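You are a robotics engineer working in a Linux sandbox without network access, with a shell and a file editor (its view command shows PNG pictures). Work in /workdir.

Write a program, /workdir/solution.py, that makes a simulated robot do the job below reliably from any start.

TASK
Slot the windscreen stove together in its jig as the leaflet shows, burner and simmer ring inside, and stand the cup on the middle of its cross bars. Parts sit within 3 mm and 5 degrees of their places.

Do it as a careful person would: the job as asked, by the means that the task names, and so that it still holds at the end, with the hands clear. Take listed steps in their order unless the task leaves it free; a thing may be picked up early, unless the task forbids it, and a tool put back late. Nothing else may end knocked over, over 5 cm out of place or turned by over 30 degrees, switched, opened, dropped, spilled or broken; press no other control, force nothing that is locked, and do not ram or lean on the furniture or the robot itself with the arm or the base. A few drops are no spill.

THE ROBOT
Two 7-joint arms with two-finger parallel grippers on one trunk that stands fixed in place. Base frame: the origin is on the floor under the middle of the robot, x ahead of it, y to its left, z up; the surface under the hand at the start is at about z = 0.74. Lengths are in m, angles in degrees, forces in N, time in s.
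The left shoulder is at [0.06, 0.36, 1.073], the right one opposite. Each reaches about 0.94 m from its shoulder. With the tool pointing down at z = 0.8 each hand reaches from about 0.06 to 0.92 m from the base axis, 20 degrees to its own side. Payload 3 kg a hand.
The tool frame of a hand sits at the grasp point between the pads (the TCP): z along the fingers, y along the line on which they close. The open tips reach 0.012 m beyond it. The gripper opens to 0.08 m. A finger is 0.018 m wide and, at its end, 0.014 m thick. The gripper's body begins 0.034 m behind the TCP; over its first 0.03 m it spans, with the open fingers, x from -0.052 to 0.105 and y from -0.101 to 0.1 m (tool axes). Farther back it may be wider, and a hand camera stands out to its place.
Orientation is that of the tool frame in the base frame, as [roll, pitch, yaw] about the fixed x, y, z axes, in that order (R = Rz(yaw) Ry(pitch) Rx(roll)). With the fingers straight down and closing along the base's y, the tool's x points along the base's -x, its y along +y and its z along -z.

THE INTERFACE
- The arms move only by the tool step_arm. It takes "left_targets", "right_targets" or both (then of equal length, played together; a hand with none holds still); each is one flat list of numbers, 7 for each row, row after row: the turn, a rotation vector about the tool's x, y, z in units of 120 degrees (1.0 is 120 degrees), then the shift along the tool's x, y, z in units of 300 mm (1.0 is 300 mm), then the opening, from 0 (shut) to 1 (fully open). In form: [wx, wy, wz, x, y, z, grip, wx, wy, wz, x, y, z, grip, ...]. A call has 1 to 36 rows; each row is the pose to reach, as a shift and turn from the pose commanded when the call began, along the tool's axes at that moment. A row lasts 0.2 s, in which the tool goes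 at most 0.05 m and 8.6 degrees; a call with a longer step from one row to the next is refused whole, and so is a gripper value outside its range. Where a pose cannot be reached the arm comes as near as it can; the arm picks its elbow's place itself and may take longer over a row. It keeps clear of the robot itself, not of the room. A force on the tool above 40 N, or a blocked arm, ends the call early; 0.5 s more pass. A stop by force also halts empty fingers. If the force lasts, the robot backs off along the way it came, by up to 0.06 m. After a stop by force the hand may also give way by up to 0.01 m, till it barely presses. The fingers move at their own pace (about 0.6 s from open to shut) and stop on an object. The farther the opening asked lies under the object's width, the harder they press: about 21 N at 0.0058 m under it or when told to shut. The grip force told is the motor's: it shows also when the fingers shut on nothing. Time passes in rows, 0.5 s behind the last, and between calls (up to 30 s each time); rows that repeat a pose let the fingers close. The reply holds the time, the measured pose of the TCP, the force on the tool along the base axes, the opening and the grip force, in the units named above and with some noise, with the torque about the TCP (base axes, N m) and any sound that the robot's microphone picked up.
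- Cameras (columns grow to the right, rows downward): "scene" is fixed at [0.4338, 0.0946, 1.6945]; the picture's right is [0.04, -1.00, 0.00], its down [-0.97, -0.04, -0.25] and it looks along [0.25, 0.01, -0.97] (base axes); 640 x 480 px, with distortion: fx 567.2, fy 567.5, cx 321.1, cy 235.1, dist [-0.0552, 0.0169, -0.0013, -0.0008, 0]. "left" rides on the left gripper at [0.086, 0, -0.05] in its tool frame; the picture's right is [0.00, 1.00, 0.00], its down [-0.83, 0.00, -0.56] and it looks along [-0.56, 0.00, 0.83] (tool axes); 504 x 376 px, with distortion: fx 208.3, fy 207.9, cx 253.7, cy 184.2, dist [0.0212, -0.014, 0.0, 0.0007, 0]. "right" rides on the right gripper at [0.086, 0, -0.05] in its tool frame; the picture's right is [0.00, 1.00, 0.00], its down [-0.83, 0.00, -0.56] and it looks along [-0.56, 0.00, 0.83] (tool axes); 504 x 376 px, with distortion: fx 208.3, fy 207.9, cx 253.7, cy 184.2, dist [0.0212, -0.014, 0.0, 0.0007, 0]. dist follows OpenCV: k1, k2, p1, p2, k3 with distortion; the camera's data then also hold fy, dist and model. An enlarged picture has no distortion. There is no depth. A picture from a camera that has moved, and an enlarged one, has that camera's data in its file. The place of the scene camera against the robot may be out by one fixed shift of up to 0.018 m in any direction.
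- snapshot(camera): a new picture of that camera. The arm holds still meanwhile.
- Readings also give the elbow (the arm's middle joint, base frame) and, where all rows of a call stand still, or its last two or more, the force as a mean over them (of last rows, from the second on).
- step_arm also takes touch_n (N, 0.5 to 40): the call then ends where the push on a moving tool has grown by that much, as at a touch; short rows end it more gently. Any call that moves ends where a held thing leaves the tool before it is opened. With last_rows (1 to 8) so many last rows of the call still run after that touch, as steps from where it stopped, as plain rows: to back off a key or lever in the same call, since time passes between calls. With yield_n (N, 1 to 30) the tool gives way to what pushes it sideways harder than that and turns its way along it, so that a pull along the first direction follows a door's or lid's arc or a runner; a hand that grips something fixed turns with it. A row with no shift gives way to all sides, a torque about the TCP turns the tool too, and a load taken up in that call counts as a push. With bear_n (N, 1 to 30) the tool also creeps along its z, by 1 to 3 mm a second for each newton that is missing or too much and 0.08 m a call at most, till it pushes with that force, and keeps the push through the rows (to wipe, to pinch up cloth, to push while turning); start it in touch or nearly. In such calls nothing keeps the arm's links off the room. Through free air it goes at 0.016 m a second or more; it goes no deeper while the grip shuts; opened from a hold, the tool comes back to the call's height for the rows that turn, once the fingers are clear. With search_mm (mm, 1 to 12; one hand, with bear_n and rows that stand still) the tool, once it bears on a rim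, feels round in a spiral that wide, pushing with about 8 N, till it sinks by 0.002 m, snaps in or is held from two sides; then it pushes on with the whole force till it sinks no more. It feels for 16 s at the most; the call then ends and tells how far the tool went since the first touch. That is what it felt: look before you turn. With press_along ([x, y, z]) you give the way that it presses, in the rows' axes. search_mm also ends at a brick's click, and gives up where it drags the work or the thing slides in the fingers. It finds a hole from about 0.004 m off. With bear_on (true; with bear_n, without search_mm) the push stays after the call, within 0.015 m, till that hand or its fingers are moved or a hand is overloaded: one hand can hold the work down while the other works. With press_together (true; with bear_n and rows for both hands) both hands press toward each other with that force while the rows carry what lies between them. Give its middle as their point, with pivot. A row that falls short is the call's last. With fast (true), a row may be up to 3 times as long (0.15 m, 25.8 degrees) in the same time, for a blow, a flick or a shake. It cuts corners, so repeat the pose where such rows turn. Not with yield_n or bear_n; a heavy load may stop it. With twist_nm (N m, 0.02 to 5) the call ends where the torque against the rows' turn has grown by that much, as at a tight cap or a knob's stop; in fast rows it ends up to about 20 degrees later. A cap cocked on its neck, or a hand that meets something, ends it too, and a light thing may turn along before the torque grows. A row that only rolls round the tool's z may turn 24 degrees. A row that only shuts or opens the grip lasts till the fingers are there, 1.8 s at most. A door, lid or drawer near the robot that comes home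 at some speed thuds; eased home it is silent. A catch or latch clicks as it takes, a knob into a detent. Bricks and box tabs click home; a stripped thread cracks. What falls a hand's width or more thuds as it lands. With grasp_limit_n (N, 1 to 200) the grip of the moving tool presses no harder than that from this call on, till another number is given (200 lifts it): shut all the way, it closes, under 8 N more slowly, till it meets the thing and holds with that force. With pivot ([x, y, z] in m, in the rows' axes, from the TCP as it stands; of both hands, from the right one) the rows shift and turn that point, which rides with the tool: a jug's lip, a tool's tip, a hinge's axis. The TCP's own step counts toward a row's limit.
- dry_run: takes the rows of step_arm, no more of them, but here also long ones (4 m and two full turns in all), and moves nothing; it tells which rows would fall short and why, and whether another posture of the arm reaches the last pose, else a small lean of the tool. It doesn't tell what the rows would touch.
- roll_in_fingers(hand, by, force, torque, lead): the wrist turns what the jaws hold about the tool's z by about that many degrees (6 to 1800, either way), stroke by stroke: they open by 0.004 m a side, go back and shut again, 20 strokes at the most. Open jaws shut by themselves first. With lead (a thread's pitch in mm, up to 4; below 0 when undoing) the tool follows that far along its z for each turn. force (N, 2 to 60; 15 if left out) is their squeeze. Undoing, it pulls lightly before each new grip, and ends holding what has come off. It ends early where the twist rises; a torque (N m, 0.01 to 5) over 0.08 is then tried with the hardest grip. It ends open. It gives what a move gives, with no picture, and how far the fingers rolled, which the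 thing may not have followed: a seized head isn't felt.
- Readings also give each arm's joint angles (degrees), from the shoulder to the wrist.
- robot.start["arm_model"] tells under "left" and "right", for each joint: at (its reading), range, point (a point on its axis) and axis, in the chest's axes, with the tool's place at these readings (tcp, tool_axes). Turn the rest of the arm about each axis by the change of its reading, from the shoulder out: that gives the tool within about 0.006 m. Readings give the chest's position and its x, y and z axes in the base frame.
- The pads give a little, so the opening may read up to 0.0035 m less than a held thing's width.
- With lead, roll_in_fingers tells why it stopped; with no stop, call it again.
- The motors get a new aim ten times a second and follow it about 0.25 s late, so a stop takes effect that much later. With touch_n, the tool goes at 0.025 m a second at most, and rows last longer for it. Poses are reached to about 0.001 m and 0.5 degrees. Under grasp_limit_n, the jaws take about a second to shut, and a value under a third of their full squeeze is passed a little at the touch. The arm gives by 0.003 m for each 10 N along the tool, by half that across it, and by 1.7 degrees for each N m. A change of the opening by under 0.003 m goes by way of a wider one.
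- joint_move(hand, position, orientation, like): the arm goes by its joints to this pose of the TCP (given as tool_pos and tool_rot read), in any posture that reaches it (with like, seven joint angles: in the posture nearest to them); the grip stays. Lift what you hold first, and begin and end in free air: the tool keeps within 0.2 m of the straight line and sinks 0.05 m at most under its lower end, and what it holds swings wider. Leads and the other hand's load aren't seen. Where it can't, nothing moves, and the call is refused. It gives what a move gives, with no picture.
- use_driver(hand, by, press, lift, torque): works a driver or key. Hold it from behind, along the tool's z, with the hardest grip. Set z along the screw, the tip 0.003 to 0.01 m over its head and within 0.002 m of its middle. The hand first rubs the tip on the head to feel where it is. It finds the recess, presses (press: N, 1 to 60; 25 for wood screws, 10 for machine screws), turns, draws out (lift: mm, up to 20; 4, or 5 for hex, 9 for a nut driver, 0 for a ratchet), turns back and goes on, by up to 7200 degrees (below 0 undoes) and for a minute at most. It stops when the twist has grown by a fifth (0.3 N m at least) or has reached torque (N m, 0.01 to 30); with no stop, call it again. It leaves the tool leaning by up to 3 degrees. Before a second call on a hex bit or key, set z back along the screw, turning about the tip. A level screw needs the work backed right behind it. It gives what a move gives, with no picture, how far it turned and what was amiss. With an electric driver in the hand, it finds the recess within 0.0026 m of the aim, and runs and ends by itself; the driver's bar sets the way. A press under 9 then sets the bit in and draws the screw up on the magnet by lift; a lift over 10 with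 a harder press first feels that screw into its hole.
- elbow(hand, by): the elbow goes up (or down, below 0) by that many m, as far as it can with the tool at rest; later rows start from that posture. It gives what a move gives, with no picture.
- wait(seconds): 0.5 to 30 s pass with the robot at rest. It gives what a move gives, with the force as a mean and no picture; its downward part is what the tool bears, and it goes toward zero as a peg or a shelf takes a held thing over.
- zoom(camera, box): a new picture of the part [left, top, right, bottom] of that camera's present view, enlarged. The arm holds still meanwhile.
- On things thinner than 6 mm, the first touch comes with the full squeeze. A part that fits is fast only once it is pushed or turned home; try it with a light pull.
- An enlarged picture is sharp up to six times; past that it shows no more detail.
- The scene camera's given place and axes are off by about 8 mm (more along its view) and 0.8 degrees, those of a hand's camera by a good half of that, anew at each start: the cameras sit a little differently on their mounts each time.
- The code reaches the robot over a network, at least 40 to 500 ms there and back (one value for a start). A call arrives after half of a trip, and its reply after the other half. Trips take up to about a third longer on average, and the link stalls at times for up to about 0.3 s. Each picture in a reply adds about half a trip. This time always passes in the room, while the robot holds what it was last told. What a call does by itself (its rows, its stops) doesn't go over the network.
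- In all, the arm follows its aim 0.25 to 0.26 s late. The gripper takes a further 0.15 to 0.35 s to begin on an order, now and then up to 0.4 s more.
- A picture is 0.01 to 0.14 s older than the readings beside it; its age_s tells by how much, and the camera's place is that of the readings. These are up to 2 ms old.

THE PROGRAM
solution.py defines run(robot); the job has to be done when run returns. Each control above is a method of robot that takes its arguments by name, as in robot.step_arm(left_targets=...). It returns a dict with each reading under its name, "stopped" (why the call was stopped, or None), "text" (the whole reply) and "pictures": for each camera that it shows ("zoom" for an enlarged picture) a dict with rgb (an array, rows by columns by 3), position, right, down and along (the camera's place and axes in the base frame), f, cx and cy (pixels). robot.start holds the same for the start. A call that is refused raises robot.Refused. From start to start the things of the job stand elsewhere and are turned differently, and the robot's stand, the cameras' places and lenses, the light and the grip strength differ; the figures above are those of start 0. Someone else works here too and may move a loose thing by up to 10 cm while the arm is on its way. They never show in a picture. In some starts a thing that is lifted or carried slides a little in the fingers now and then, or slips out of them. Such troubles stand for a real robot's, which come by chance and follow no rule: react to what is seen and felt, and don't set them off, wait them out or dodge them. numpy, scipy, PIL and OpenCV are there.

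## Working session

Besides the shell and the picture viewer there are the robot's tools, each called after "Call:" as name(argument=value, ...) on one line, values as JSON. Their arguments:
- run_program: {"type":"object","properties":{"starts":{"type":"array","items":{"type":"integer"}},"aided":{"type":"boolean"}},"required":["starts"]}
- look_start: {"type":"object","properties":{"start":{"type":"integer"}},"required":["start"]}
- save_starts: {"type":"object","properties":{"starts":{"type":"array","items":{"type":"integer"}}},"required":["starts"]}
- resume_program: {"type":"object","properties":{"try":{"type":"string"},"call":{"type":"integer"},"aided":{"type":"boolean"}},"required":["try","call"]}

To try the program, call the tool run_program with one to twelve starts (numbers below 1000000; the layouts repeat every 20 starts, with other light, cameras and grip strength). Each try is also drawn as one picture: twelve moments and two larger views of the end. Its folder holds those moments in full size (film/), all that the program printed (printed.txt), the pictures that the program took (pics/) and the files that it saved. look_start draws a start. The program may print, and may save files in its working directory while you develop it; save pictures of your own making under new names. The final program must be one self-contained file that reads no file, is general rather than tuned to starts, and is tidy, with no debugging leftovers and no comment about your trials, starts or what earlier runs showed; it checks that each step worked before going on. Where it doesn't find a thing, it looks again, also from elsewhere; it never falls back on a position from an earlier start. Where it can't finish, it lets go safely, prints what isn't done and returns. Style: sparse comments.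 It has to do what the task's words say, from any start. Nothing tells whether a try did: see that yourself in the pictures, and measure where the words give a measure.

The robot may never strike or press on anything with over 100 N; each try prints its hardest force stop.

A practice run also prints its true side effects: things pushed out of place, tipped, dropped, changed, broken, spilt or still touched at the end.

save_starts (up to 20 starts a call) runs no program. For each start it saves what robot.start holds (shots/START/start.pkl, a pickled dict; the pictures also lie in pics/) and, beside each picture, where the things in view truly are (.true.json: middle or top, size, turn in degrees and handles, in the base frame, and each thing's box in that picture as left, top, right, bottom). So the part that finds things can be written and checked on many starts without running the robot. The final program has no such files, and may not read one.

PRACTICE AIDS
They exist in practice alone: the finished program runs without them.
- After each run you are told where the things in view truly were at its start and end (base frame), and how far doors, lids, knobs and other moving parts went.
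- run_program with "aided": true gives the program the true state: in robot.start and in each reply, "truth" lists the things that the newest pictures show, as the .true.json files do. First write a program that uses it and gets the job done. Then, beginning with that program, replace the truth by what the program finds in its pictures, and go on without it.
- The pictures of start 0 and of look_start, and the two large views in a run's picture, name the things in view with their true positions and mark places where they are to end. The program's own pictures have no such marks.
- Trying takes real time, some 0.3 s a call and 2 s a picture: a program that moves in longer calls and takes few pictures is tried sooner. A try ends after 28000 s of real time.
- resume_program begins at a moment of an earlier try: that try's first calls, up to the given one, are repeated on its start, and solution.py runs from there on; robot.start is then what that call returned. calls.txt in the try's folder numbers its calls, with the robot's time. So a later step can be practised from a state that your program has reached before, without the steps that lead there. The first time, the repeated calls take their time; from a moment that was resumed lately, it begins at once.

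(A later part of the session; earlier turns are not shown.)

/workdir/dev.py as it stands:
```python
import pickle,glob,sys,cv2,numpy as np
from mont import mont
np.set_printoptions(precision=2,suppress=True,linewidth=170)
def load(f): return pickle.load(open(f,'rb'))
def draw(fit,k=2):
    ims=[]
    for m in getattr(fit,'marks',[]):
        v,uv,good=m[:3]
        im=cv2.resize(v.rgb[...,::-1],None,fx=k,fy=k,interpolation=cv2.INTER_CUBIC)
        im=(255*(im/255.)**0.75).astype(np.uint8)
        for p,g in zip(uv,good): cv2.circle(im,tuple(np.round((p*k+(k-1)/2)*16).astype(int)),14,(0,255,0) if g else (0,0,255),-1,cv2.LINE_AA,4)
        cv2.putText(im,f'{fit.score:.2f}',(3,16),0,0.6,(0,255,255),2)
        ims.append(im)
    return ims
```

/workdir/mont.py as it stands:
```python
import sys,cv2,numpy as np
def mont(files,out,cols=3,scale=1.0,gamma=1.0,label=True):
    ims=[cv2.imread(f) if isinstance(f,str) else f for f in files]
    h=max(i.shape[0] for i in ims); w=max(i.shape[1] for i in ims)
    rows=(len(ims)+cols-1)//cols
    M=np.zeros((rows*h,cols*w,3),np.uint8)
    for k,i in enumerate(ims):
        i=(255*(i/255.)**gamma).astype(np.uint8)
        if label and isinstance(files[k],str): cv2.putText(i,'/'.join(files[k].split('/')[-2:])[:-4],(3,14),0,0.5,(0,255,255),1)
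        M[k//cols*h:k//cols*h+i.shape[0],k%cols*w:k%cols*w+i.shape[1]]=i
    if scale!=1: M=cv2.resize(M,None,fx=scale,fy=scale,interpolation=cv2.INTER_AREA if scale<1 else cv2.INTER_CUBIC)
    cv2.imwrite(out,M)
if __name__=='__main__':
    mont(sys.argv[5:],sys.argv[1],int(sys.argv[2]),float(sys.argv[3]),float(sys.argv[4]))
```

```bash
cd /workdir && for s in 0 1 2; do echo "=== $s"; grep -v settle runs/015_start$s/log.txt | cut -c1-260; done
```

```text
=== 0
[ 18] calibrate -> (True, '[694.89 90.30 751.80 -0.00 0.01 -0.06]', '[0.16 -2.57 -0.47 0.32 -0.38 -0.03]', '[0.32 -1.63 -6.17 -0.01 -0.15 -0.01]')
[ 23] fit17 study 0.84 0.85/296 0.81/303 d [1.41 0.00 -0.62 -0.10 -0.50 0.00] at [-163.86 -78.76 -5.80 -0.10 -13.05 -0.01]
[ 23] fit18 study 0.88 0.91/297 0.84/303 d [1.51 0.19 5.29 0.23 -12.97 0.00] at [-163.91 -78.40 -5.92 0.23 -12.97 0.00]
[ 27] fit19 study 0.16 0.17/269 0.16/295 d [2.64 2.93 1.35 6.99 -2.94 0.00] at [-279.90 176.88 -10.60 6.99 -2.94 0.00]
[ 31] fit20 study 0.22 0.18/204 0.24/150 d [2.68 0.19 -0.94 1.36 -4.86 0.00] at [59.83 -169.53 -0.92 1.36 -4.86 0.00]
[ 37] fit21 study 0.40 0.34/279 0.47/280 d [-1.01 1.37 -2.29 1.31 3.24 0.00] at [260.07 -412.71 -14.28 1.31 3.24 0.00]
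[ 53] fit22 study 0.20 0.23/164 0.16/266 d [-0.62 -5.95 0.71 -7.58 1.00 0.00] at [58.65 -169.59 0.76 -7.58 1.00 0.00]
[ 57] END real 108 sim 97.7 ['burner', 'simmer ring', 'first side wall', 'second side wall', 'first end wall', 'second end wall', 'brass cross bar', 'red cross bar', 'cup']
=== 1
[ 18] calibrate -> (True, '[744.89 90.48 752.57 0.01 -0.00 0.14]', '[0.80 0.84 -0.40 -0.02 0.32 0.26]', '[-4.64 1.21 15.36 0.32 0.73 -0.40]')
[ 22] fit17 study 0.80 0.84/290 0.77/305 d [-0.32 -0.42 0.10 0.31 0.24 0.00] at [24.47 -276.53 -4.22 15.49 0.24 0.03]
[ 22] fit18 study 0.82 0.83/290 0.80/305 d [-0.41 -0.31 6.53 15.60 0.50 0.00] at [24.24 -276.36 -4.33 15.60 0.50 -0.00]
[ 26] fit19 study 0.71 0.81/279 0.60/296 d [3.44 0.11 -0.36 -0.32 0.23 0.00] at [23.90 269.83 -3.58 -19.32 0.23 -0.04]
[ 26] build_in burner t 44.7 real 53
[ 30]  fit20 study 0.83 0.79/250 0.84/280 d [1.71 -1.45 -0.99 0.83 -0.04 0.00] at [-158.44 18.46 -5.99 0.82 -15.74 0.11]
[ 30]  fit21 study 0.82 0.80/251 0.83/280 d [1.92 -1.45 5.43 0.87 -15.66 0.00] at [-158.45 18.46 -6.02 0.87 -15.66 0.00]
[ 31]  choose -> left h0/-45 pitch 0 tip [0.00 0.00 -22.00] cost 1.5
[ 34]  fit22 pick 0.84 0.83/262 d [0.03 -0.46 0.22 -0.76 -0.11 -0.00] at [-158.46 17.99 -5.78 0.07 -15.85 0.01]
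[ 37]     TRUTH blue jet burner [0.583, 0.108, 0.779] 16 -180.0
[ 38]     TRUTH blue jet burner [0.744, 0.091, 0.803] 1 135.0
[ 41]  fit23 measure 0.83 0.83/263 0.81/64 d [0.33 -0.01 -0.49 0.80 -0.08 -0.00] at [-1.45 0.98 35.78 -0.73 0.16 -44.99]
[ 42]     TRUTH blue jet burner [0.745, 0.09, 0.778] 1 135.0
[ 43]     TRUTH blue jet burner [0.745, 0.091, 0.778] 1 135.0
[ 44]     TRUTH blue jet burner [0.745, 0.09, 0.778] 0 135.0
[ 45]     TRUTH blue jet burner [0.745, 0.089, 0.779] 0 135.0
[ 46]     TRUTH blue jet burner [0.745, 0.09, 0.779] 0 135.0
[ 47]  step_arm left 11 {'touch_n': 6} F [-0.4, -0.2, 3.7] w 0.0485 t 80.1 []
[ 47]     TRUTH blue jet burner [0.745, 0.09, 0.77] 0 135.0
[ 47]  lower -> gap 0.28 off [0.37 -0.23 0.28 0.09 -0.03 0.00]
[ 52]  fit24 inspect 0.84 0.83/264 0.85/249 d [-0.33 -0.06 -0.26 -0.57 0.88 0.00] at [-0.44 -0.17 2.72 -0.12 1.00 -44.99]
[ 52] build_in simmer ring t 84.6 real 106
[ 56]  fit25 study 0.78 0.68/297 0.85/281 d [0.13 -0.12 0.12 0.06 0.17 0.00] at [24.01 269.75 -3.43 -19.26 0.40 -0.07]
[ 56]  fit26 study 0.78 0.66/297 0.85/281 d [3.48 0.21 -0.21 -0.17 0.42 0.00] at [24.00 269.75 -3.42 -19.29 0.41 -0.07]
[ 57]  choose -> left h-90/-60 pitch 8 tip [0.00 0.00 -9.50] cost 2.0
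[ 60]  fit27 pick 0.71 0.71/270 d [-0.19 0.55 -0.06 0.76 -0.33 -0.00] at [23.82 270.25 -3.66 -18.50 0.08 -0.02]
[ 62]     TRUTH brass simmer ring [0.768, 0.362, 0.755] 20 -55.0
[ 63]     TRUTH brass simmer ring [0.768, 0.362, 0.77] 20 -55.0
[ 64]     TRUTH brass simmer ring [0.745, 0.091, 0.819] 0 -26.0
[ 66]  fit28 measure 0.84 0.77/256 0.90/159 d [0.24 -0.54 -0.17 0.32 0.10 -0.01] at [0.04 1.24 60.57 0.24 0.09 30.26]
[ 67]     TRUTH brass simmer ring [0.745, 0.088, 0.795] 0 -26.0
[ 68]     TRUTH brass simmer ring [0.745, 0.089, 0.795] 1 -27.0
[ 69]  step_arm left 16 {'touch_n': 6} F [0.1, 0.0, 4.3] w 0.0527 t 115.8 []
[ 69]     TRUTH brass simmer ring [0.746, 0.089, 0.781] 1 -26.0
[ 69]  lower -> gap -0.22 off [-0.09 -0.47 -0.22 -0.25 -0.08 0.17]
[ 70]     TRUTH brass simmer ring [0.745, 0.09, 0.781] 0 -26.0
[ 74]  fit29 inspect 0.88 0.73/256 0.97/243 d [0.07 -0.09 -0.02 0.17 0.76 0.00] at [0.24 -0.83 22.46 -0.26 0.65 30.17]
[ 74] build_in first side wall t 120.1 real 152
[ 78]  fit30 study 0.90 0.92/403 0.86/385 d [0.42 -0.50 -0.52 -2.06 0.03 -0.04] at [60.42 119.50 -0.52 -2.06 0.03 -0.04]
[ 80]  choose -> left h0/0 pitch 8 tip [0.00 0.00 -28.00] cost 2.1
[ 83]  fit31 pick 0.78 0.77/362 d [-0.27 -0.80 -0.40 -1.99 0.06 0.03] at [60.16 119.20 -0.40 -1.99 0.06 0.03]
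[ 85]     TRUTH silver side wall [0.805, 0.21, 0.784] 0 0.0
[ 86]     TRUTH silver side wall [0.803, 0.211, 0.799] 1 0.0
[ 87]     TRUTH silver side wall [0.742, 0.045, 0.829] 0 0.0
[ 88]     TRUTH silver side wall [0.743, 0.046, 0.829] 0 0.0
[ 90]  fit32 measure 0.93 0.95/197 0.92/320 d [0.66 0.18 0.43 0.06 0.06 0.09] at [-2.89 -44.52 45.11 0.05 0.26 -0.08]
[ 91]     TRUTH silver side wall [0.746, 0.044, 0.806] 0 0.0
[ 94]     TRUTH silver side wall [0.745, 0.045, 0.807] 0 0.0
[ 95]  step_arm left 17 {'touch_n': 6} F [0.0, 2.7, 2.2] w 0.0019 t 153.5 []
[ 95]     TRUTH brass simmer ring [0.745, 0.089, 0.781] 0 -26.0
[ 95]     TRUTH silver side wall [0.746, 0.044, 0.787] 0 0.0
[ 95]  lower -> gap -0.09 off [1.17 -0.57 -0.09 0.25 0.06 -0.05]
[ 96]     TRUTH silver side wall [0.746, 0.045, 0.787] 2 0.0
[100]  fit33 inspect 0.90 0.85/401 0.91/452 d [-0.65 1.54 0.44 -2.51 -0.02 -0.05] at [0.52 -46.43 3.08 -2.26 0.04 -0.10]
[100] build_in second side wall t 157.4 real 218
[104]  fit34 study 0.90 0.88/428 0.92/429 d [0.43 -0.65 -0.38 -2.09 0.09 -0.00] at [60.43 169.35 -0.38 -2.09 0.09 -0.00]
[105]  choose -> left h0/0 pitch 8 tip [0.00 0.00 -28.00] cost 1.7
[108]  fit35 pick 0.89 0.88/362 d [-0.10 -0.51 -0.39 -1.86 -0.05 0.00] at [60.33 169.49 -0.39 -1.86 -0.05 0.00]
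[110]     TRUTH silver side wall [0.805, 0.261, 0.784] 0 0.0
[111]     TRUTH silver side wall [0.805, 0.261, 0.8] 0 0.0
[112]     TRUTH silver side wall [0.745, 0.138, 0.83] 0 0.0
[113]  step_arm right 4 {} F [-0.2, 0.1, -0.3] w 0.08 t 177.9 ['right hand out of reach, approached as far as the arm can: row 2 (row 2: the arm would meet the other arm; short by 0.02 m and 0.0 degrees)']
[113]     TRUTH silver side wall [0.745, 0.139, 0.83] 0 0.0
[113]  TROUBLE the right arm stopped: it fell short
[113] END real 248 sim 177.9 ['second side wall', 'first end wall', 'second end wall', 'brass cross bar', 'red cross bar', 'cup']
=== 2
[ 18] calibrate -> (True, '[694.95 40.34 752.57 0.00 0.00 0.10]', '[-0.52 4.71 8.18 -0.12 0.29 0.19]', '[4.74 1.19 -15.86 -0.26 0.43 0.29]')
[ 22] fit17 study 0.84 0.85/295 0.82/305 d [-1.39 -0.67 0.65 0.17 0.26 0.00] at [48.81 -274.61 -3.36 16.20 0.25 0.04]
[ 22] fit18 study 0.83 0.85/295 0.81/305 d [-1.37 -0.85 7.40 16.16 0.23 0.00] at [48.85 -274.65 -3.37 16.16 0.23 0.00]
[ 26] fit19 study 0.82 0.80/297 0.84/291 d [-0.10 -0.52 0.03 0.27 0.00 0.00] at [-147.42 25.03 -2.57 0.27 -20.47 0.05]
[ 26] build_in burner t 47.5 real 57
[ 30]  fit20 study 0.85 0.83/280 0.87/278 d [-0.07 -0.25 0.14 -0.27 0.52 0.00] at [150.44 -67.95 -3.47 -0.27 20.82 0.05]
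[ 32]  choose -> right h193/120 pitch 44 tip [0.00 0.00 -13.64] cost 12.1
[ 35]  fit21 pick 0.99 0.98/202 d [-0.83 0.15 -1.54 0.30 0.06 0.00] at [149.12 -67.81 -4.61 0.03 20.88 -0.01]
[ 37]     TRUTH blue jet burner [0.851, -0.027, 0.762] 21 -84.0
[ 38]     TRUTH blue jet burner [0.85, -0.027, 0.776] 20 -84.0
[ 39]     TRUTH blue jet burner [0.695, 0.042, 0.803] 1 -159.0
[ 40]     TRUTH blue jet burner [0.695, 0.043, 0.803] 1 -159.0
[ 42]  fit22 measure 0.97 0.97/181 d [-0.35 -0.24 -0.20 0.07 0.65 -0.01] at [-0.15 2.30 35.58 -0.27 -0.73 -74.80]
[ 43]     TRUTH blue jet burner [0.696, 0.039, 0.779] 0 -159.0
[ 45]     TRUTH blue jet burner [0.695, 0.04, 0.779] 0 -159.0
[ 46]  step_arm right 11 {'touch_n': 6} F [-0.1, -0.4, 4.4] w 0.0473 t 90.9 []
[ 46]     TRUTH blue jet burner [0.694, 0.039, 0.77] 0 -159.0
[ 46]  lower -> gap -0.11 off [0.45 -0.78 -0.11 -0.08 -0.15 -0.44]
[ 49]  step_arm right 4 {} F [-0.8, 0.7, 0.3] w 0.08 t 95.5 ['right hand out of reach, approached as far as the arm can: row 3 (row 3: the arm would meet the other arm; short by 0.036 m and 0.0 degrees)']
[ 49]  TROUBLE the right arm stopped: it fell short
[ 51] step_arm right 3 {} F [0.8, -0.9, -0.8] w 0.08 t 97.3 ['right hand out of reach, approached as far as the arm can: row 1 (row 1: the arm would meet the other arm; short by 0.016 m and 0.0 degrees)']
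[ 51] END real 115 sim 97.3 ['burner', 'simmer ring', 'first side wall', 'second side wall', 'first end wall', 'second end wall', 'brass cross bar', 'red cross bar', 'cup']
```

```bash
cd /workdir && for s in 7 9; do echo "=== $s"; grep -v settle runs/015_start$s/log.txt | cut -c1-260 | tail -32; done
```

```text
=== 7
[ 67]     TRUTH brass simmer ring [0.645, 0.04, 0.795] 0 -26.0
[ 68]  step_arm right 16 {'touch_n': 6} F [-0.5, -0.6, 4.1] w 0.0522 t 132.4 []
[ 68]     TRUTH brass simmer ring [0.645, 0.039, 0.781] 0 -25.0
[ 68]  lower -> gap 0.13 off [-0.83 -1.20 0.14 0.18 -0.04 0.30]
[ 73]  fit28 inspect 0.77 0.96/272 0.55/265 d [0.13 0.29 -0.43 0.22 0.05 0.00] at [-0.59 -1.32 22.41 0.38 0.11 30.30]
[ 73] build_in first side wall t 137.0 real 171
[ 78]  fit29 study 0.95 0.95/458 0.96/387 d [-0.59 -0.14 0.63 -2.12 0.06 -0.06] at [59.41 119.86 0.63 -2.12 0.06 -0.06]
[ 79]  choose -> left h-0/-0 pitch 0 tip [0.00 0.00 -28.00] cost 1.4
[ 82]  fit30 pick 0.94 0.94/375 d [-0.03 2.11 0.26 -0.18 0.21 0.00] at [59.39 122.11 0.26 -0.18 0.21 0.00]
[ 84]     TRUTH silver side wall [0.705, 0.16, 0.784] 0 0.0
[ 85]     TRUTH silver side wall [0.706, 0.16, 0.8] 0 0.0
[ 86]     TRUTH silver side wall [0.644, -0.006, 0.832] 0 0.0
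[ 89]  fit31 measure 0.87 0.83/320 0.90/326 d [-0.00 0.27 0.31 0.02 0.04 0.46] at [-0.73 -46.17 47.30 -0.21 0.04 -0.36]
[ 90]     TRUTH silver side wall [0.646, -0.006, 0.807] 0 0.0
[ 91]     TRUTH silver side wall [0.645, -0.005, 0.807] 0 0.0
[ 93]     TRUTH silver side wall [0.645, -0.006, 0.806] 1 0.0
[ 94]  step_arm left 17 {'touch_n': 6} F [0.5, 0.9, 0.0] w 0.0016 t 175.4 ['stopped in row 17 (left hand): touch']
[ 94]     TRUTH blue jet burner [0.645, 0.039, 0.77] 0 82.0
[ 94]     TRUTH silver side wall [0.645, -0.006, 0.787] 0 0.0
[ 94]  lower -> gap -0.20 off [0.08 -0.46 -0.20 0.29 0.04 0.04]
[ 99]  fit32 inspect 0.91 0.92/402 0.90/454 d [-0.26 0.67 0.34 -0.17 -0.02 0.00] at [-0.17 -45.89 2.84 0.12 0.02 0.05]
[ 99] build_in second side wall t 180.2 real 248
[103]  fit33 study 0.96 0.94/387 0.97/458 d [-0.61 0.11 0.40 -2.22 0.04 -0.03] at [59.39 170.11 0.40 -2.22 0.04 -0.03]
[104]  choose -> left h-0/-0 pitch 0 tip [0.00 0.00 -28.00] cost 1.4
[107]  fit34 pick 0.98 0.97/213 d [0.28 0.57 0.37 -1.86 0.15 -0.00] at [59.67 170.57 0.37 -1.86 0.15 -0.00]
[109]     TRUTH silver side wall [0.705, 0.21, 0.784] 0 0.0
[110]     TRUTH silver side wall [0.705, 0.21, 0.798] 0 0.0
[111]     TRUTH silver side wall [0.645, 0.086, 0.804] 1 0.0
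[114]  fit35 measure 0.47 0.67/339 0.29/342 d [-0.12 -0.12 4.69 1.24 -0.07 0.14] at [0.10 46.06 40.50 -1.15 -0.07 -0.04]
[114]  fit36 measure 0.49 0.69/340 0.29/343 d [-0.18 -0.01 4.90 1.39 0.07 0.08] at [0.05 46.06 40.29 -1.29 0.07 0.01]
[114]  TROUBLE the second side wall is not in the fingers as it should be
[114] END real 280 sim 202.9 ['second side wall', 'first end wall', 'second end wall', 'brass cross bar', 'red cross bar', 'cup']
=== 9
[109]  fit34 inspect 0.94 0.96/403 0.90/440 d [-0.45 -0.36 -0.01 -0.24 0.16 -0.06] at [-0.55 -46.00 2.61 -0.21 0.18 -0.07]
[109] build_in second side wall t 199.4 real 260
[113]  fit35 study 0.93 0.95/387 0.90/458 d [-0.13 0.12 -0.25 -2.05 -0.02 0.03] at [59.87 170.12 -0.25 -2.05 -0.02 0.03]
[114]  choose -> left h-0/-0 pitch 0 tip [0.00 0.00 -28.00] cost 1.4
[117]  fit36 pick 0.85 0.85/412 d [0.13 0.13 -0.06 -1.97 0.10 -0.05] at [60.00 170.13 -0.06 -1.97 0.10 -0.05]
[120]     TRUTH silver side wall [0.705, 0.21, 0.784] 0 0.0
[121]     TRUTH silver side wall [0.704, 0.21, 0.8] 0 0.0
[122]     TRUTH silver side wall [0.645, 0.084, 0.83] 0 0.0
[125]  fit37 measure 0.88 0.87/340 0.89/325 d [-0.04 1.06 0.08 0.38 -0.17 -0.02] at [0.24 43.88 45.31 -0.38 -0.27 -0.18]
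[126]     TRUTH silver side wall [0.645, 0.086, 0.806] 0 0.0
[127]     TRUTH silver side wall [0.645, 0.086, 0.807] 0 0.0
[128]  step_arm left 17 {'touch_n': 6} F [-0.2, -2.3, 4.5] w 0.0018 t 230.6 []
[128]     TRUTH silver side wall [0.645, 0.087, 0.787] 0 0.0
[128]  lower -> gap 0.11 off [0.09 1.05 0.11 -0.18 0.03 -0.08]
[133]  fit38 inspect 0.91 0.90/380 0.89/427 d [0.97 -0.35 -0.42 0.03 -0.05 -0.04] at [1.09 46.72 2.40 -0.15 -0.02 -0.12]
[133] build_in first end wall t 235.5 real 317
[137]  fit39 study 0.91 0.93/366 0.88/401 d [0.06 0.54 -0.13 1.98 -0.05 0.06] at [60.06 220.54 -0.13 1.98 -0.05 0.06]
[138]  choose -> left h-0/-90 pitch 0 tip [0.00 0.00 -28.00] cost 1.2
[141]  fit40 pick 0.90 0.89/403 d [0.20 -0.05 -0.36 1.90 0.15 -0.01] at [60.26 219.95 -0.36 1.90 0.15 -0.01]
[144]     TRUTH black end wall [0.705, 0.26, 0.784] 0 0.0
[145]     TRUTH black end wall [0.705, 0.26, 0.8] 0 0.0
[146]  step_arm left 17 {} F [-1.4, -0.1, -0.4] w 0.0 t 257.7 ['stopped in row 7 (left hand): the held thing left the tool; the commanded pose is now the measured one']
[146]     TRUTH black end wall [0.694, 0.307, 0.751] 106 -5.0
[146]  TROUBLE the left arm stopped: stopped in row 7 (left hand): the held thing left the tool; the commanded pose is now the measured one
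[146] not holding 0.0
[148] build_in first end wall t 259.9 real 345
[152]  fit41 study 0.25 0.31/230 0.20/384 d [0.90 0.10 -0.34 -1.61 -0.06 0.09] at [60.96 220.10 -0.34 -1.61 -0.06 0.09]
[152]  TROUBLE the first end wall was not found
[154] build_in first end wall t 267.8 real 352
[157]  fit42 study 0.21 0.11/371 0.29/350 d [4.78 0.66 -1.06 -0.25 -0.04 0.16] at [64.84 220.66 -1.06 -0.25 -0.04 0.16]
[157]  TROUBLE the first end wall was not found
[157] END real 357 sim 271.5 ['first end wall', 'second end wall', 'brass cross bar', 'red cross bar', 'cup']
```

View /workdir/runs/015_start9/film.png

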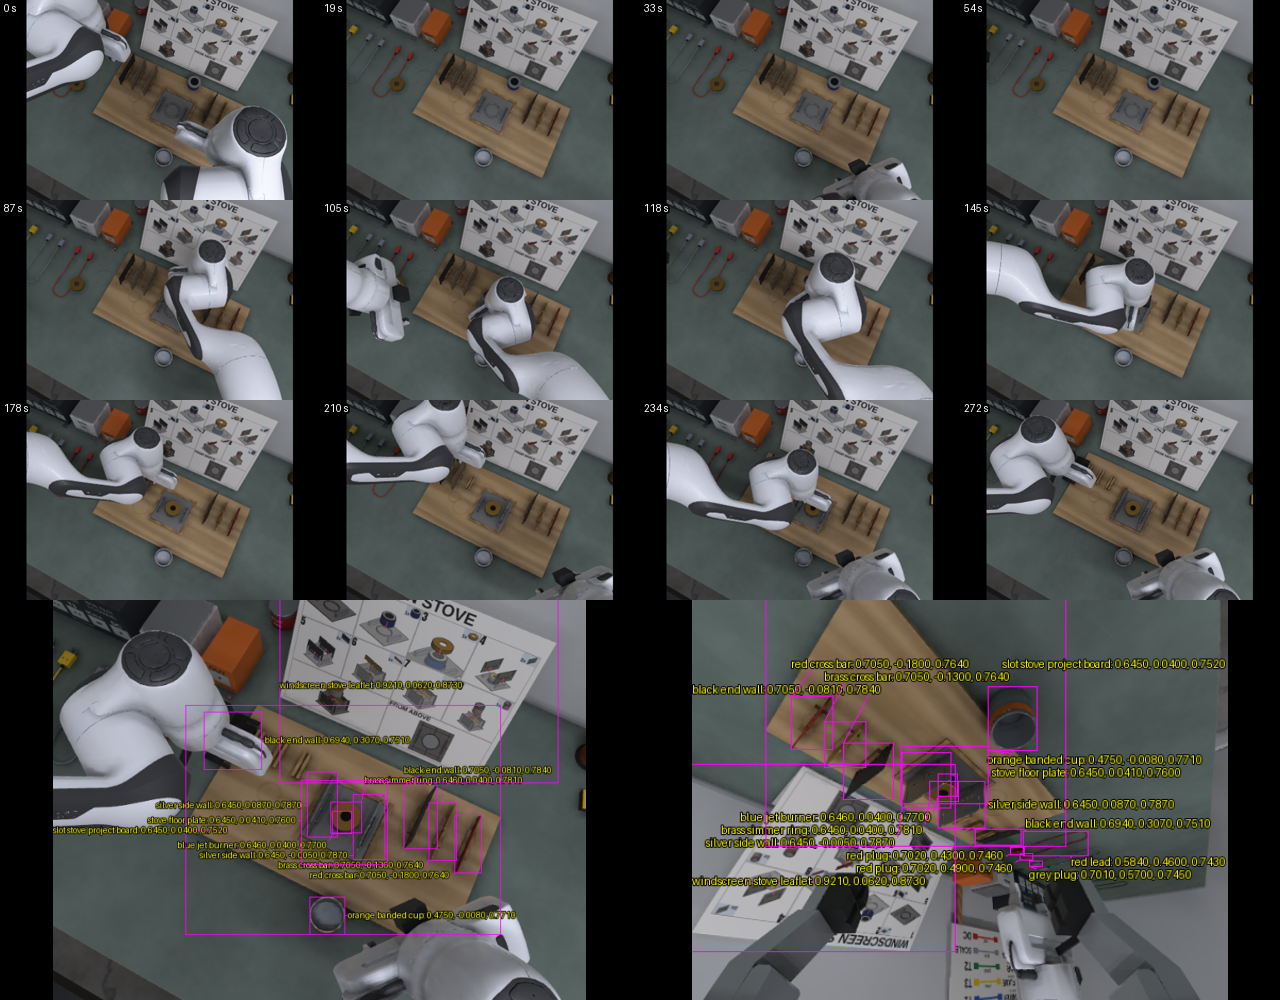

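```bash
cd /workdir && grep -E "TROUBLE|not holding|left the tool|measure .* d \[[-0-9. ]*\]" runs/015_start{11,12,14,15,16,18,19}/log.txt | awk '/TROUBLE|holding|left the/ {print; next} {n=split($0,a,"d \\["); split(a[2],b," "); if (b[1]*b[1]+b[3]*b[3]>6 || b[5]*b[5]>9) print}' | cut -c1-220; grep -E "build_in|set_aside|choose|lower" runs/015_start18/log.txt | cut -c1-200; ls runs/015_start9 runs/015_start9/pics | head -40
```

```text
runs/015_start11/log.txt:[ 56]  TROUBLE the simmer ring is no longer where it was
runs/015_start12/log.txt:[ 34]  TROUBLE the burner is no longer where it was
runs/015_start18/log.txt:[177]      fit50 measure 0.83 0.83/214 0.82/210 d [-2.23 -0.54 2.00 0.14 0.14 0.02] at [0.78 1.01 62.87 -0.28 -0.20 30.11]
runs/015_start19/log.txt:[207]  fit50 measure 0.90 0.85/122 0.95/132 d [-0.94 -0.38 1.47 0.38 4.15 0.03] at [-0.77 -0.08 106.26 -0.08 4.05 -0.02]
[ 26] build_in burner t 50.8 real 54
[ 31]  choose -> right h30/45 pitch 8 tip [0.00 -0.00 -22.00] cost 1.9
[ 43]  lower -> gap 0.21 off [-0.83 -0.36 0.21 -0.09 -0.18 0.08]
[ 48] build_in simmer ring t 92.3 real 111
[ 55]  choose -> None
[ 55]  set_aside cup t 101.9 real 131
[ 60]   choose -> right h60/45 pitch 8 tip [0.00 0.00 -32.00] cost 0.9
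[ 72]   lower -> gap 0.10 off [0.56 1.13 0.10 0.29 -0.27 0.21]
[ 75]  build_in simmer ring t 142.3 real 177
[ 81]   choose -> None
[ 81]   set_aside cup t 149.1 real 192
[ 87]    choose -> left h-60/-45 pitch 0 tip [0.00 0.00 -32.00] cost 0.6
[ 99]    lower -> gap 0.46 off [1.00 0.24 0.46 -0.11 -0.03 0.10]
[102]   build_in simmer ring t 192.7 real 243
[108]    choose -> None
[108]    set_aside cup t 202.4 real 259
[114]     choose -> left h-60/-45 pitch 0 tip [0.00 0.00 -32.00] cost 0.6
[128]     lower -> gap 0.48 off [0.65 0.94 0.48 -0.01 -0.27 0.20]
[131]    build_in simmer ring t 246.7 real 303
[138]     choose -> None
[138]     set_aside cup t 256.8 real 324
[144]      choose -> left h-60/-45 pitch 0 tip [0.00 0.00 -32.00] cost 0.6
[157]      lower -> gap 1.43 off [1.30 -0.23 1.43 0.03 -0.12 0.11]
[160]     build_in simmer ring t 302.7 real 369
[167]      choose -> right h30/60 pitch 30 tip [0.00 0.00 -4.28] cost 10.3
[180]      lower -> gap -0.43 off [0.49 -0.60 -0.43 -0.17 -0.03 0.11]
[185] build_in first side wall t 348.3 real 418
[191]  choose -> left h0/0 pitch 8 tip [-28.00 0.00 -28.00] cost 3.0
[208]  lower -> gap -0.04 off [0.73 0.22 -0.04 0.23 -0.31 0.07]
[213] build_in second side wall t 394.9 real 499
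[218]  choose -> left h0/0 pitch 8 tip [0.00 0.00 -28.00] cost 2.2
[230]  lower -> gap 0.72 off [0.30 -0.42 0.72 0.20 -0.10 -0.08]
[235] build_in first end wall t 432.6 real 576
[241]  choose -> left h0/-90 pitch 8 tip [0.00 0.00 -28.00] cost 1.8
[254]  lower -> gap 0.92 off [-0.20 0.21 0.92 0.02 0.04 0.24]
[259] build_in second end wall t 478.1 real 669
[265]  choose -> right h0/90 pitch 8 tip [-16.00 0.00 -28.00] cost 3.9
[278]  lower -> gap 0.58 off [0.17 0.59 0.58 0.12 0.21 0.05]
[283] build_in brass cross bar t 524.8 real 742
[289]  choose -> right h0/90 pitch 8 tip [0.00 0.00 -13.50] cost 2.8
[303]  lower -> gap 0.32 off [-0.59 -0.00 0.32 -0.06 0.04 -0.17]
[308] build_in red cross bar t 568.4 real 820
[313]  choose -> right h0/0 pitch 8 tip [-16.00 0.00 -13.50] cost 2.9
[326]  lower -> gap 0.52 off [1.37 -0.45 0.52 0.06 -0.35 -0.10]
[331] build_in cup t 604.5 real 877
[337]  choose -> left h-60/-30 pitch 8 tip [0.00 0.00 -32.00] cost 1.1
[349]  lower -> gap 0.16 off [-0.73 -0.06 0.16 0.09 -0.06 0.11]
runs/015_start9:
calls.txt
f001.jpg
f001.pkl
f002.jpg
f002.pkl
f003.jpg
f003.pkl
f004.jpg
f004.pkl
f005.jpg
f005.pkl
f006.jpg
f006.pkl
f007.jpg
f007.pkl
f008.jpg
f008.pkl
f009.jpg
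f009.pkl
f010.jpg
f010.pkl
f011.jpg
f011.pkl
f012.jpg
f012.pkl
f013.jpg
f013.pkl
f014.jpg
f014.pkl
f015.jpg
f015.pkl
f016.jpg
f016.pkl
f017.jpg
f017.pkl
f018.jpg
f018.pkl
f019.jpg
f019.pkl
```

```bash
cd /workdir && cat fm.sh && python3 - <<'E'
import cv2, numpy as np
ims=[cv2.imread(f) for f in ('runs/015_start0/f019.jpg','runs/015_start7/f036.jpg','runs/015_start9/f041.jpg')]
im=np.vstack([cv2.resize(i,None,fx=0.85,fy=0.85,interpolation=cv2.INTER_AREA) for i in ims])
cv2.imwrite('tmp/a.png',im); print(im.shape)
E
sed -n 138,150p runs/015_start9/calls.txt | cut -c1-200; sed -n 105,116p runs/015_start7/calls.txt | cut -c1-200
```

```text
#!/bin/bash
# fm.sh rundir cols scale fits...
d=$1; c=$2; s=$3; shift 3; f=""
for k in "$@"; do f="$f $(printf '%s/f%03d.jpg' $d $k)"; done
python3 mont.py tmp/a.png $c $s 1 $f
(1437, 1285, 3)
138 243.2 s dry_run
139 246.5 s step_arm
140 248.0 s step_arm
141 248.2 s zoom
142 251.5 s step_arm
143 252.6 s step_arm
144 254.1 s step_arm
145 255.7 s step_arm
146 257.7 s step_arm
147 258.8 s step_arm
148 259.9 s step_arm
149 261.6 s step_arm
150 261.8 s zoom
105 190.7 s step_arm
106 192.2 s step_arm
107 192.3 s zoom
108 195.8 s step_arm
109 197.3 s step_arm
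110 198.7 s step_arm
111 201.4 s step_arm
112 202.9 s step_arm
113 203.1 s zoom
114 203.4 s zoom
```

View /workdir/tmp/a.png

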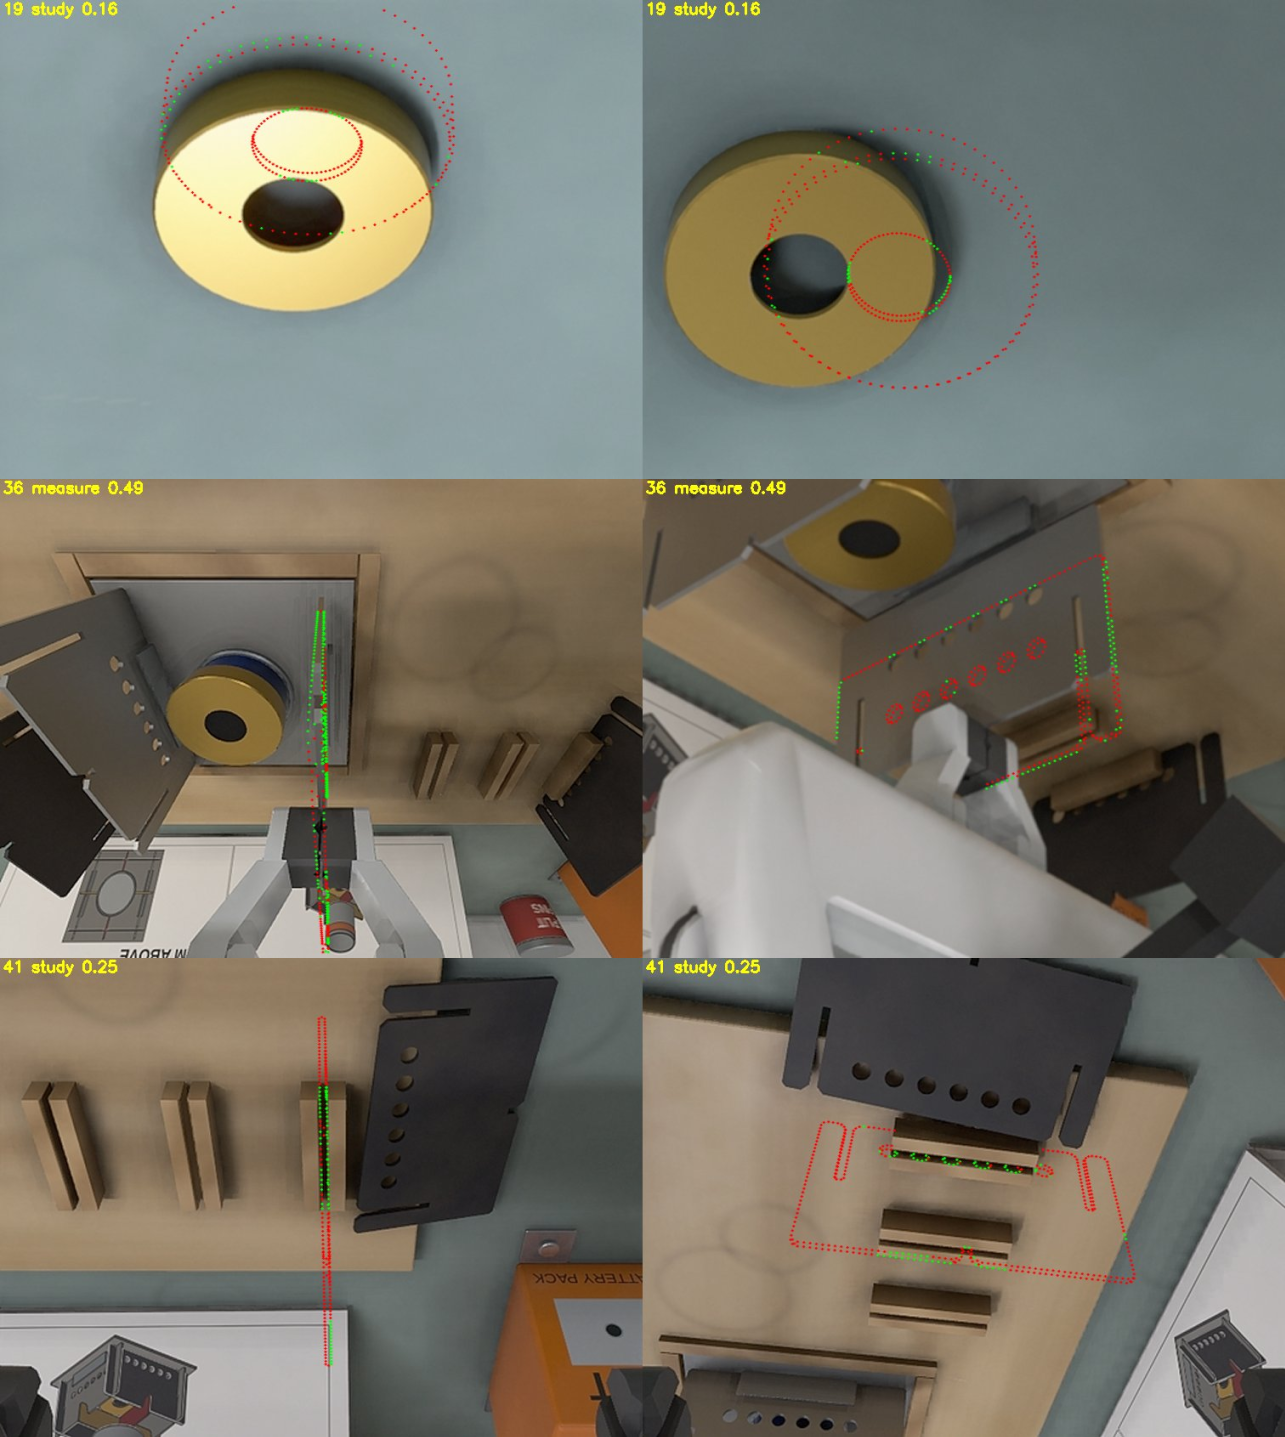

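```bash
cd /workdir && ls runs/015_start1/film | head -20; python3 - <<'E'
import cv2, numpy as np
ims=[cv2.imread(f'runs/015_start{s}/film.png')[600:] for s in (1,2)]
cv2.imwrite('tmp/a.png',np.vstack(ims))
E
python3 - <<'E'
import pickle,numpy as np
np.set_printoptions(precision=3,suppress=True)
s=pickle.load(open('/workdir/shots/0/start.pkl','rb'))
for k,v in s['arm_model']['left'].items(): print(k,np.array(v).tolist())
E
cat t13.py | head -40; python3 -c "
import json;d=json.load(open('/workdir/shots/0/pics/000_scene.true.json'));print(type(d)); print(json.dumps(d)[:900])"
```

```text
00_0s.png
01_12s.png
02_31s.png
03_45s.png
04_57s.png
05_74s.png
06_88s.png
07_106s.png
08_119s.png
09_134s.png
10_163s.png
11_178s.png
at [1.06, -12.93, 1.35, 134.71, 0.35, 58.23, 2.22]
range [[-164.0, 164.0], [-99.0, 99.0], [-164.0, 164.0], [6.0, 174.0], [-164.0, 164.0], [-33.0, 179.0], [-209.0, 119.0]]
point [[0.06, 0.36, 0.0], [0.06, 0.36, 0.0], [-0.0107, 0.3613, 0.308], [0.0696, 0.3579, 0.3264], [0.4392, 0.3432, 0.1944], [0.4392, 0.3432, 0.1944], [0.5271, 0.3399, 0.0874]]
axis [[0.0, 0.0, -1.0], [0.0185, 0.9998, 0.0], [0.2238, -0.0041, -0.9746], [0.0415, 0.9991, 0.0053], [-0.8495, 0.0325, 0.5266], [0.0383, 0.9993, 0.0001], [0.0, -0.0001, 1.0]]
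slides [False, False, False, False, False, False, False]
tcp [0.5271, 0.3399, -0.0126]
tool_axes [[-1.0, -0.0004, 0.0], [-0.0004, 1.0, 0.0001], [0.0, 0.0001, -1.0]]
from core import *
from dev import *
from t11 import truth
import time,json
class R:
    Refused=Exception
def setup(i):
    r=R(); r.start=load(f'shots/{i}/start.pkl'); link=Link(r); arms=[Arm(link,'left'),Arm(link,'right')]
    T=truth(i); b=np.array(T['stove floor plate']['centre']); board=shift(b[0],b[1],BOARD_Z)
    kit=make_kit()
    for p in kit:
        if isinstance(p,Plate): p.pose=board@p.rack
        else:
            t=T.get({'burner':'blue jet burner','simmer ring':'brass simmer ring','cup':'orange banded cup'}[p.name]) or truth(i+20)[{'burner':'blue jet burner','simmer ring':'brass simmer ring','cup':'orange banded cup'}[p.name]]
            c=np.array(t['centre']); q=(c-b)[:2]; out=q-np.clip(q,[-.135,-.255],[.135,.255])
            R_=turn(np.cross(Z,unit(np.r_[out,0])),t['tilt']) if t['tilt']>3 and np.any(out) else np.eye(4)
            p.pose=shift(*c)@R_@shift(z=-p.height/2)
    if b[1]<0: kit[4].goal,kit[5].goal=kit[5].goal,kit[4].goal
    return arms,board,kit
if __name__=='__main__':
  for i in range(20):
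    arms,board,kit=setup(i); o=[]; t0=time.time()
    for p in kit:
        things=[([BOARD,TABLE],board),([LEAFLET]+BACK_ROW,board),(RACK_BLOCKS+JIG,board),(FLOOR,board)]+[(q.solids,q.pose) for q in kit if q is not p]
        goal=board@p.goal
        g=next(plan(p,goal,arms,things),None)
        if g is None: o.append('NONE')
        else:
            T=p.pose@g.take; U=goal@g.put
            o.append(f"{g.arm.side[0]}{g.arm.coordinates(T)[0][5]:.0f}/{g.arm.coordinates(U)[0][5]:.0f} p{between(-Z,g.take[:3,2]):.0f} x{np.hypot(*apply(g.take,[0,0,TIP])[:2])*1000:.0f} d{(p.height-apply(g.take,[0,0,TIP])[2])*1000:.0f}")
        p.pose=goal
    print(i,board[:2,3].round(2),' | '.join(o),f'{time.time()-t0:.0f}s',flush=True)
<class 'dict'>
{"time_s": 0.0, "things": [{"name": "blue jet burner", "centre": [0.785, 0.365, 0.762], "size": [0.049, 0.049, 0.03], "yaw": 92.0, "tilt": 21, "foot_top_z": [0.739, 0.785], "box": [171, 151, 203, 183]}, {"name": "brass simmer ring", "centre": [0.408, 0.247, 0.746], "size": [0.054, 0.054, 0.012], "yaw": 87.0, "tilt": 0, "foot_top_z": [0.74, 0.752], "box": [217, 377, 252, 412]}, {"name": "silver side wall", "centre": [0.755, 0.211, 0.784], "size": [0.114, 0.002, 0.064], "yaw": 0.0, "tilt": 2, "foot_top_z": [0.752, 0.816], "box": [266, 144, 277, 221]}, {"name": "silver side wall", "centre": [0.755, 0.261, 0.784], "size": [0.114, 0.002, 0.064], "yaw": 0.0, "tilt": 2, "foot_top_z": [0.752, 0.816], "box": [235, 143, 250, 219]}, {"name": "black end wall", "centre": [0.755, 0.309, 0.784], "size": [0.114, 0.002, 0.064], "yaw": 0.0, "tilt": 2, "foot_top_z": [0.752, 0.816], "box": [208, 142, 221, 2
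```

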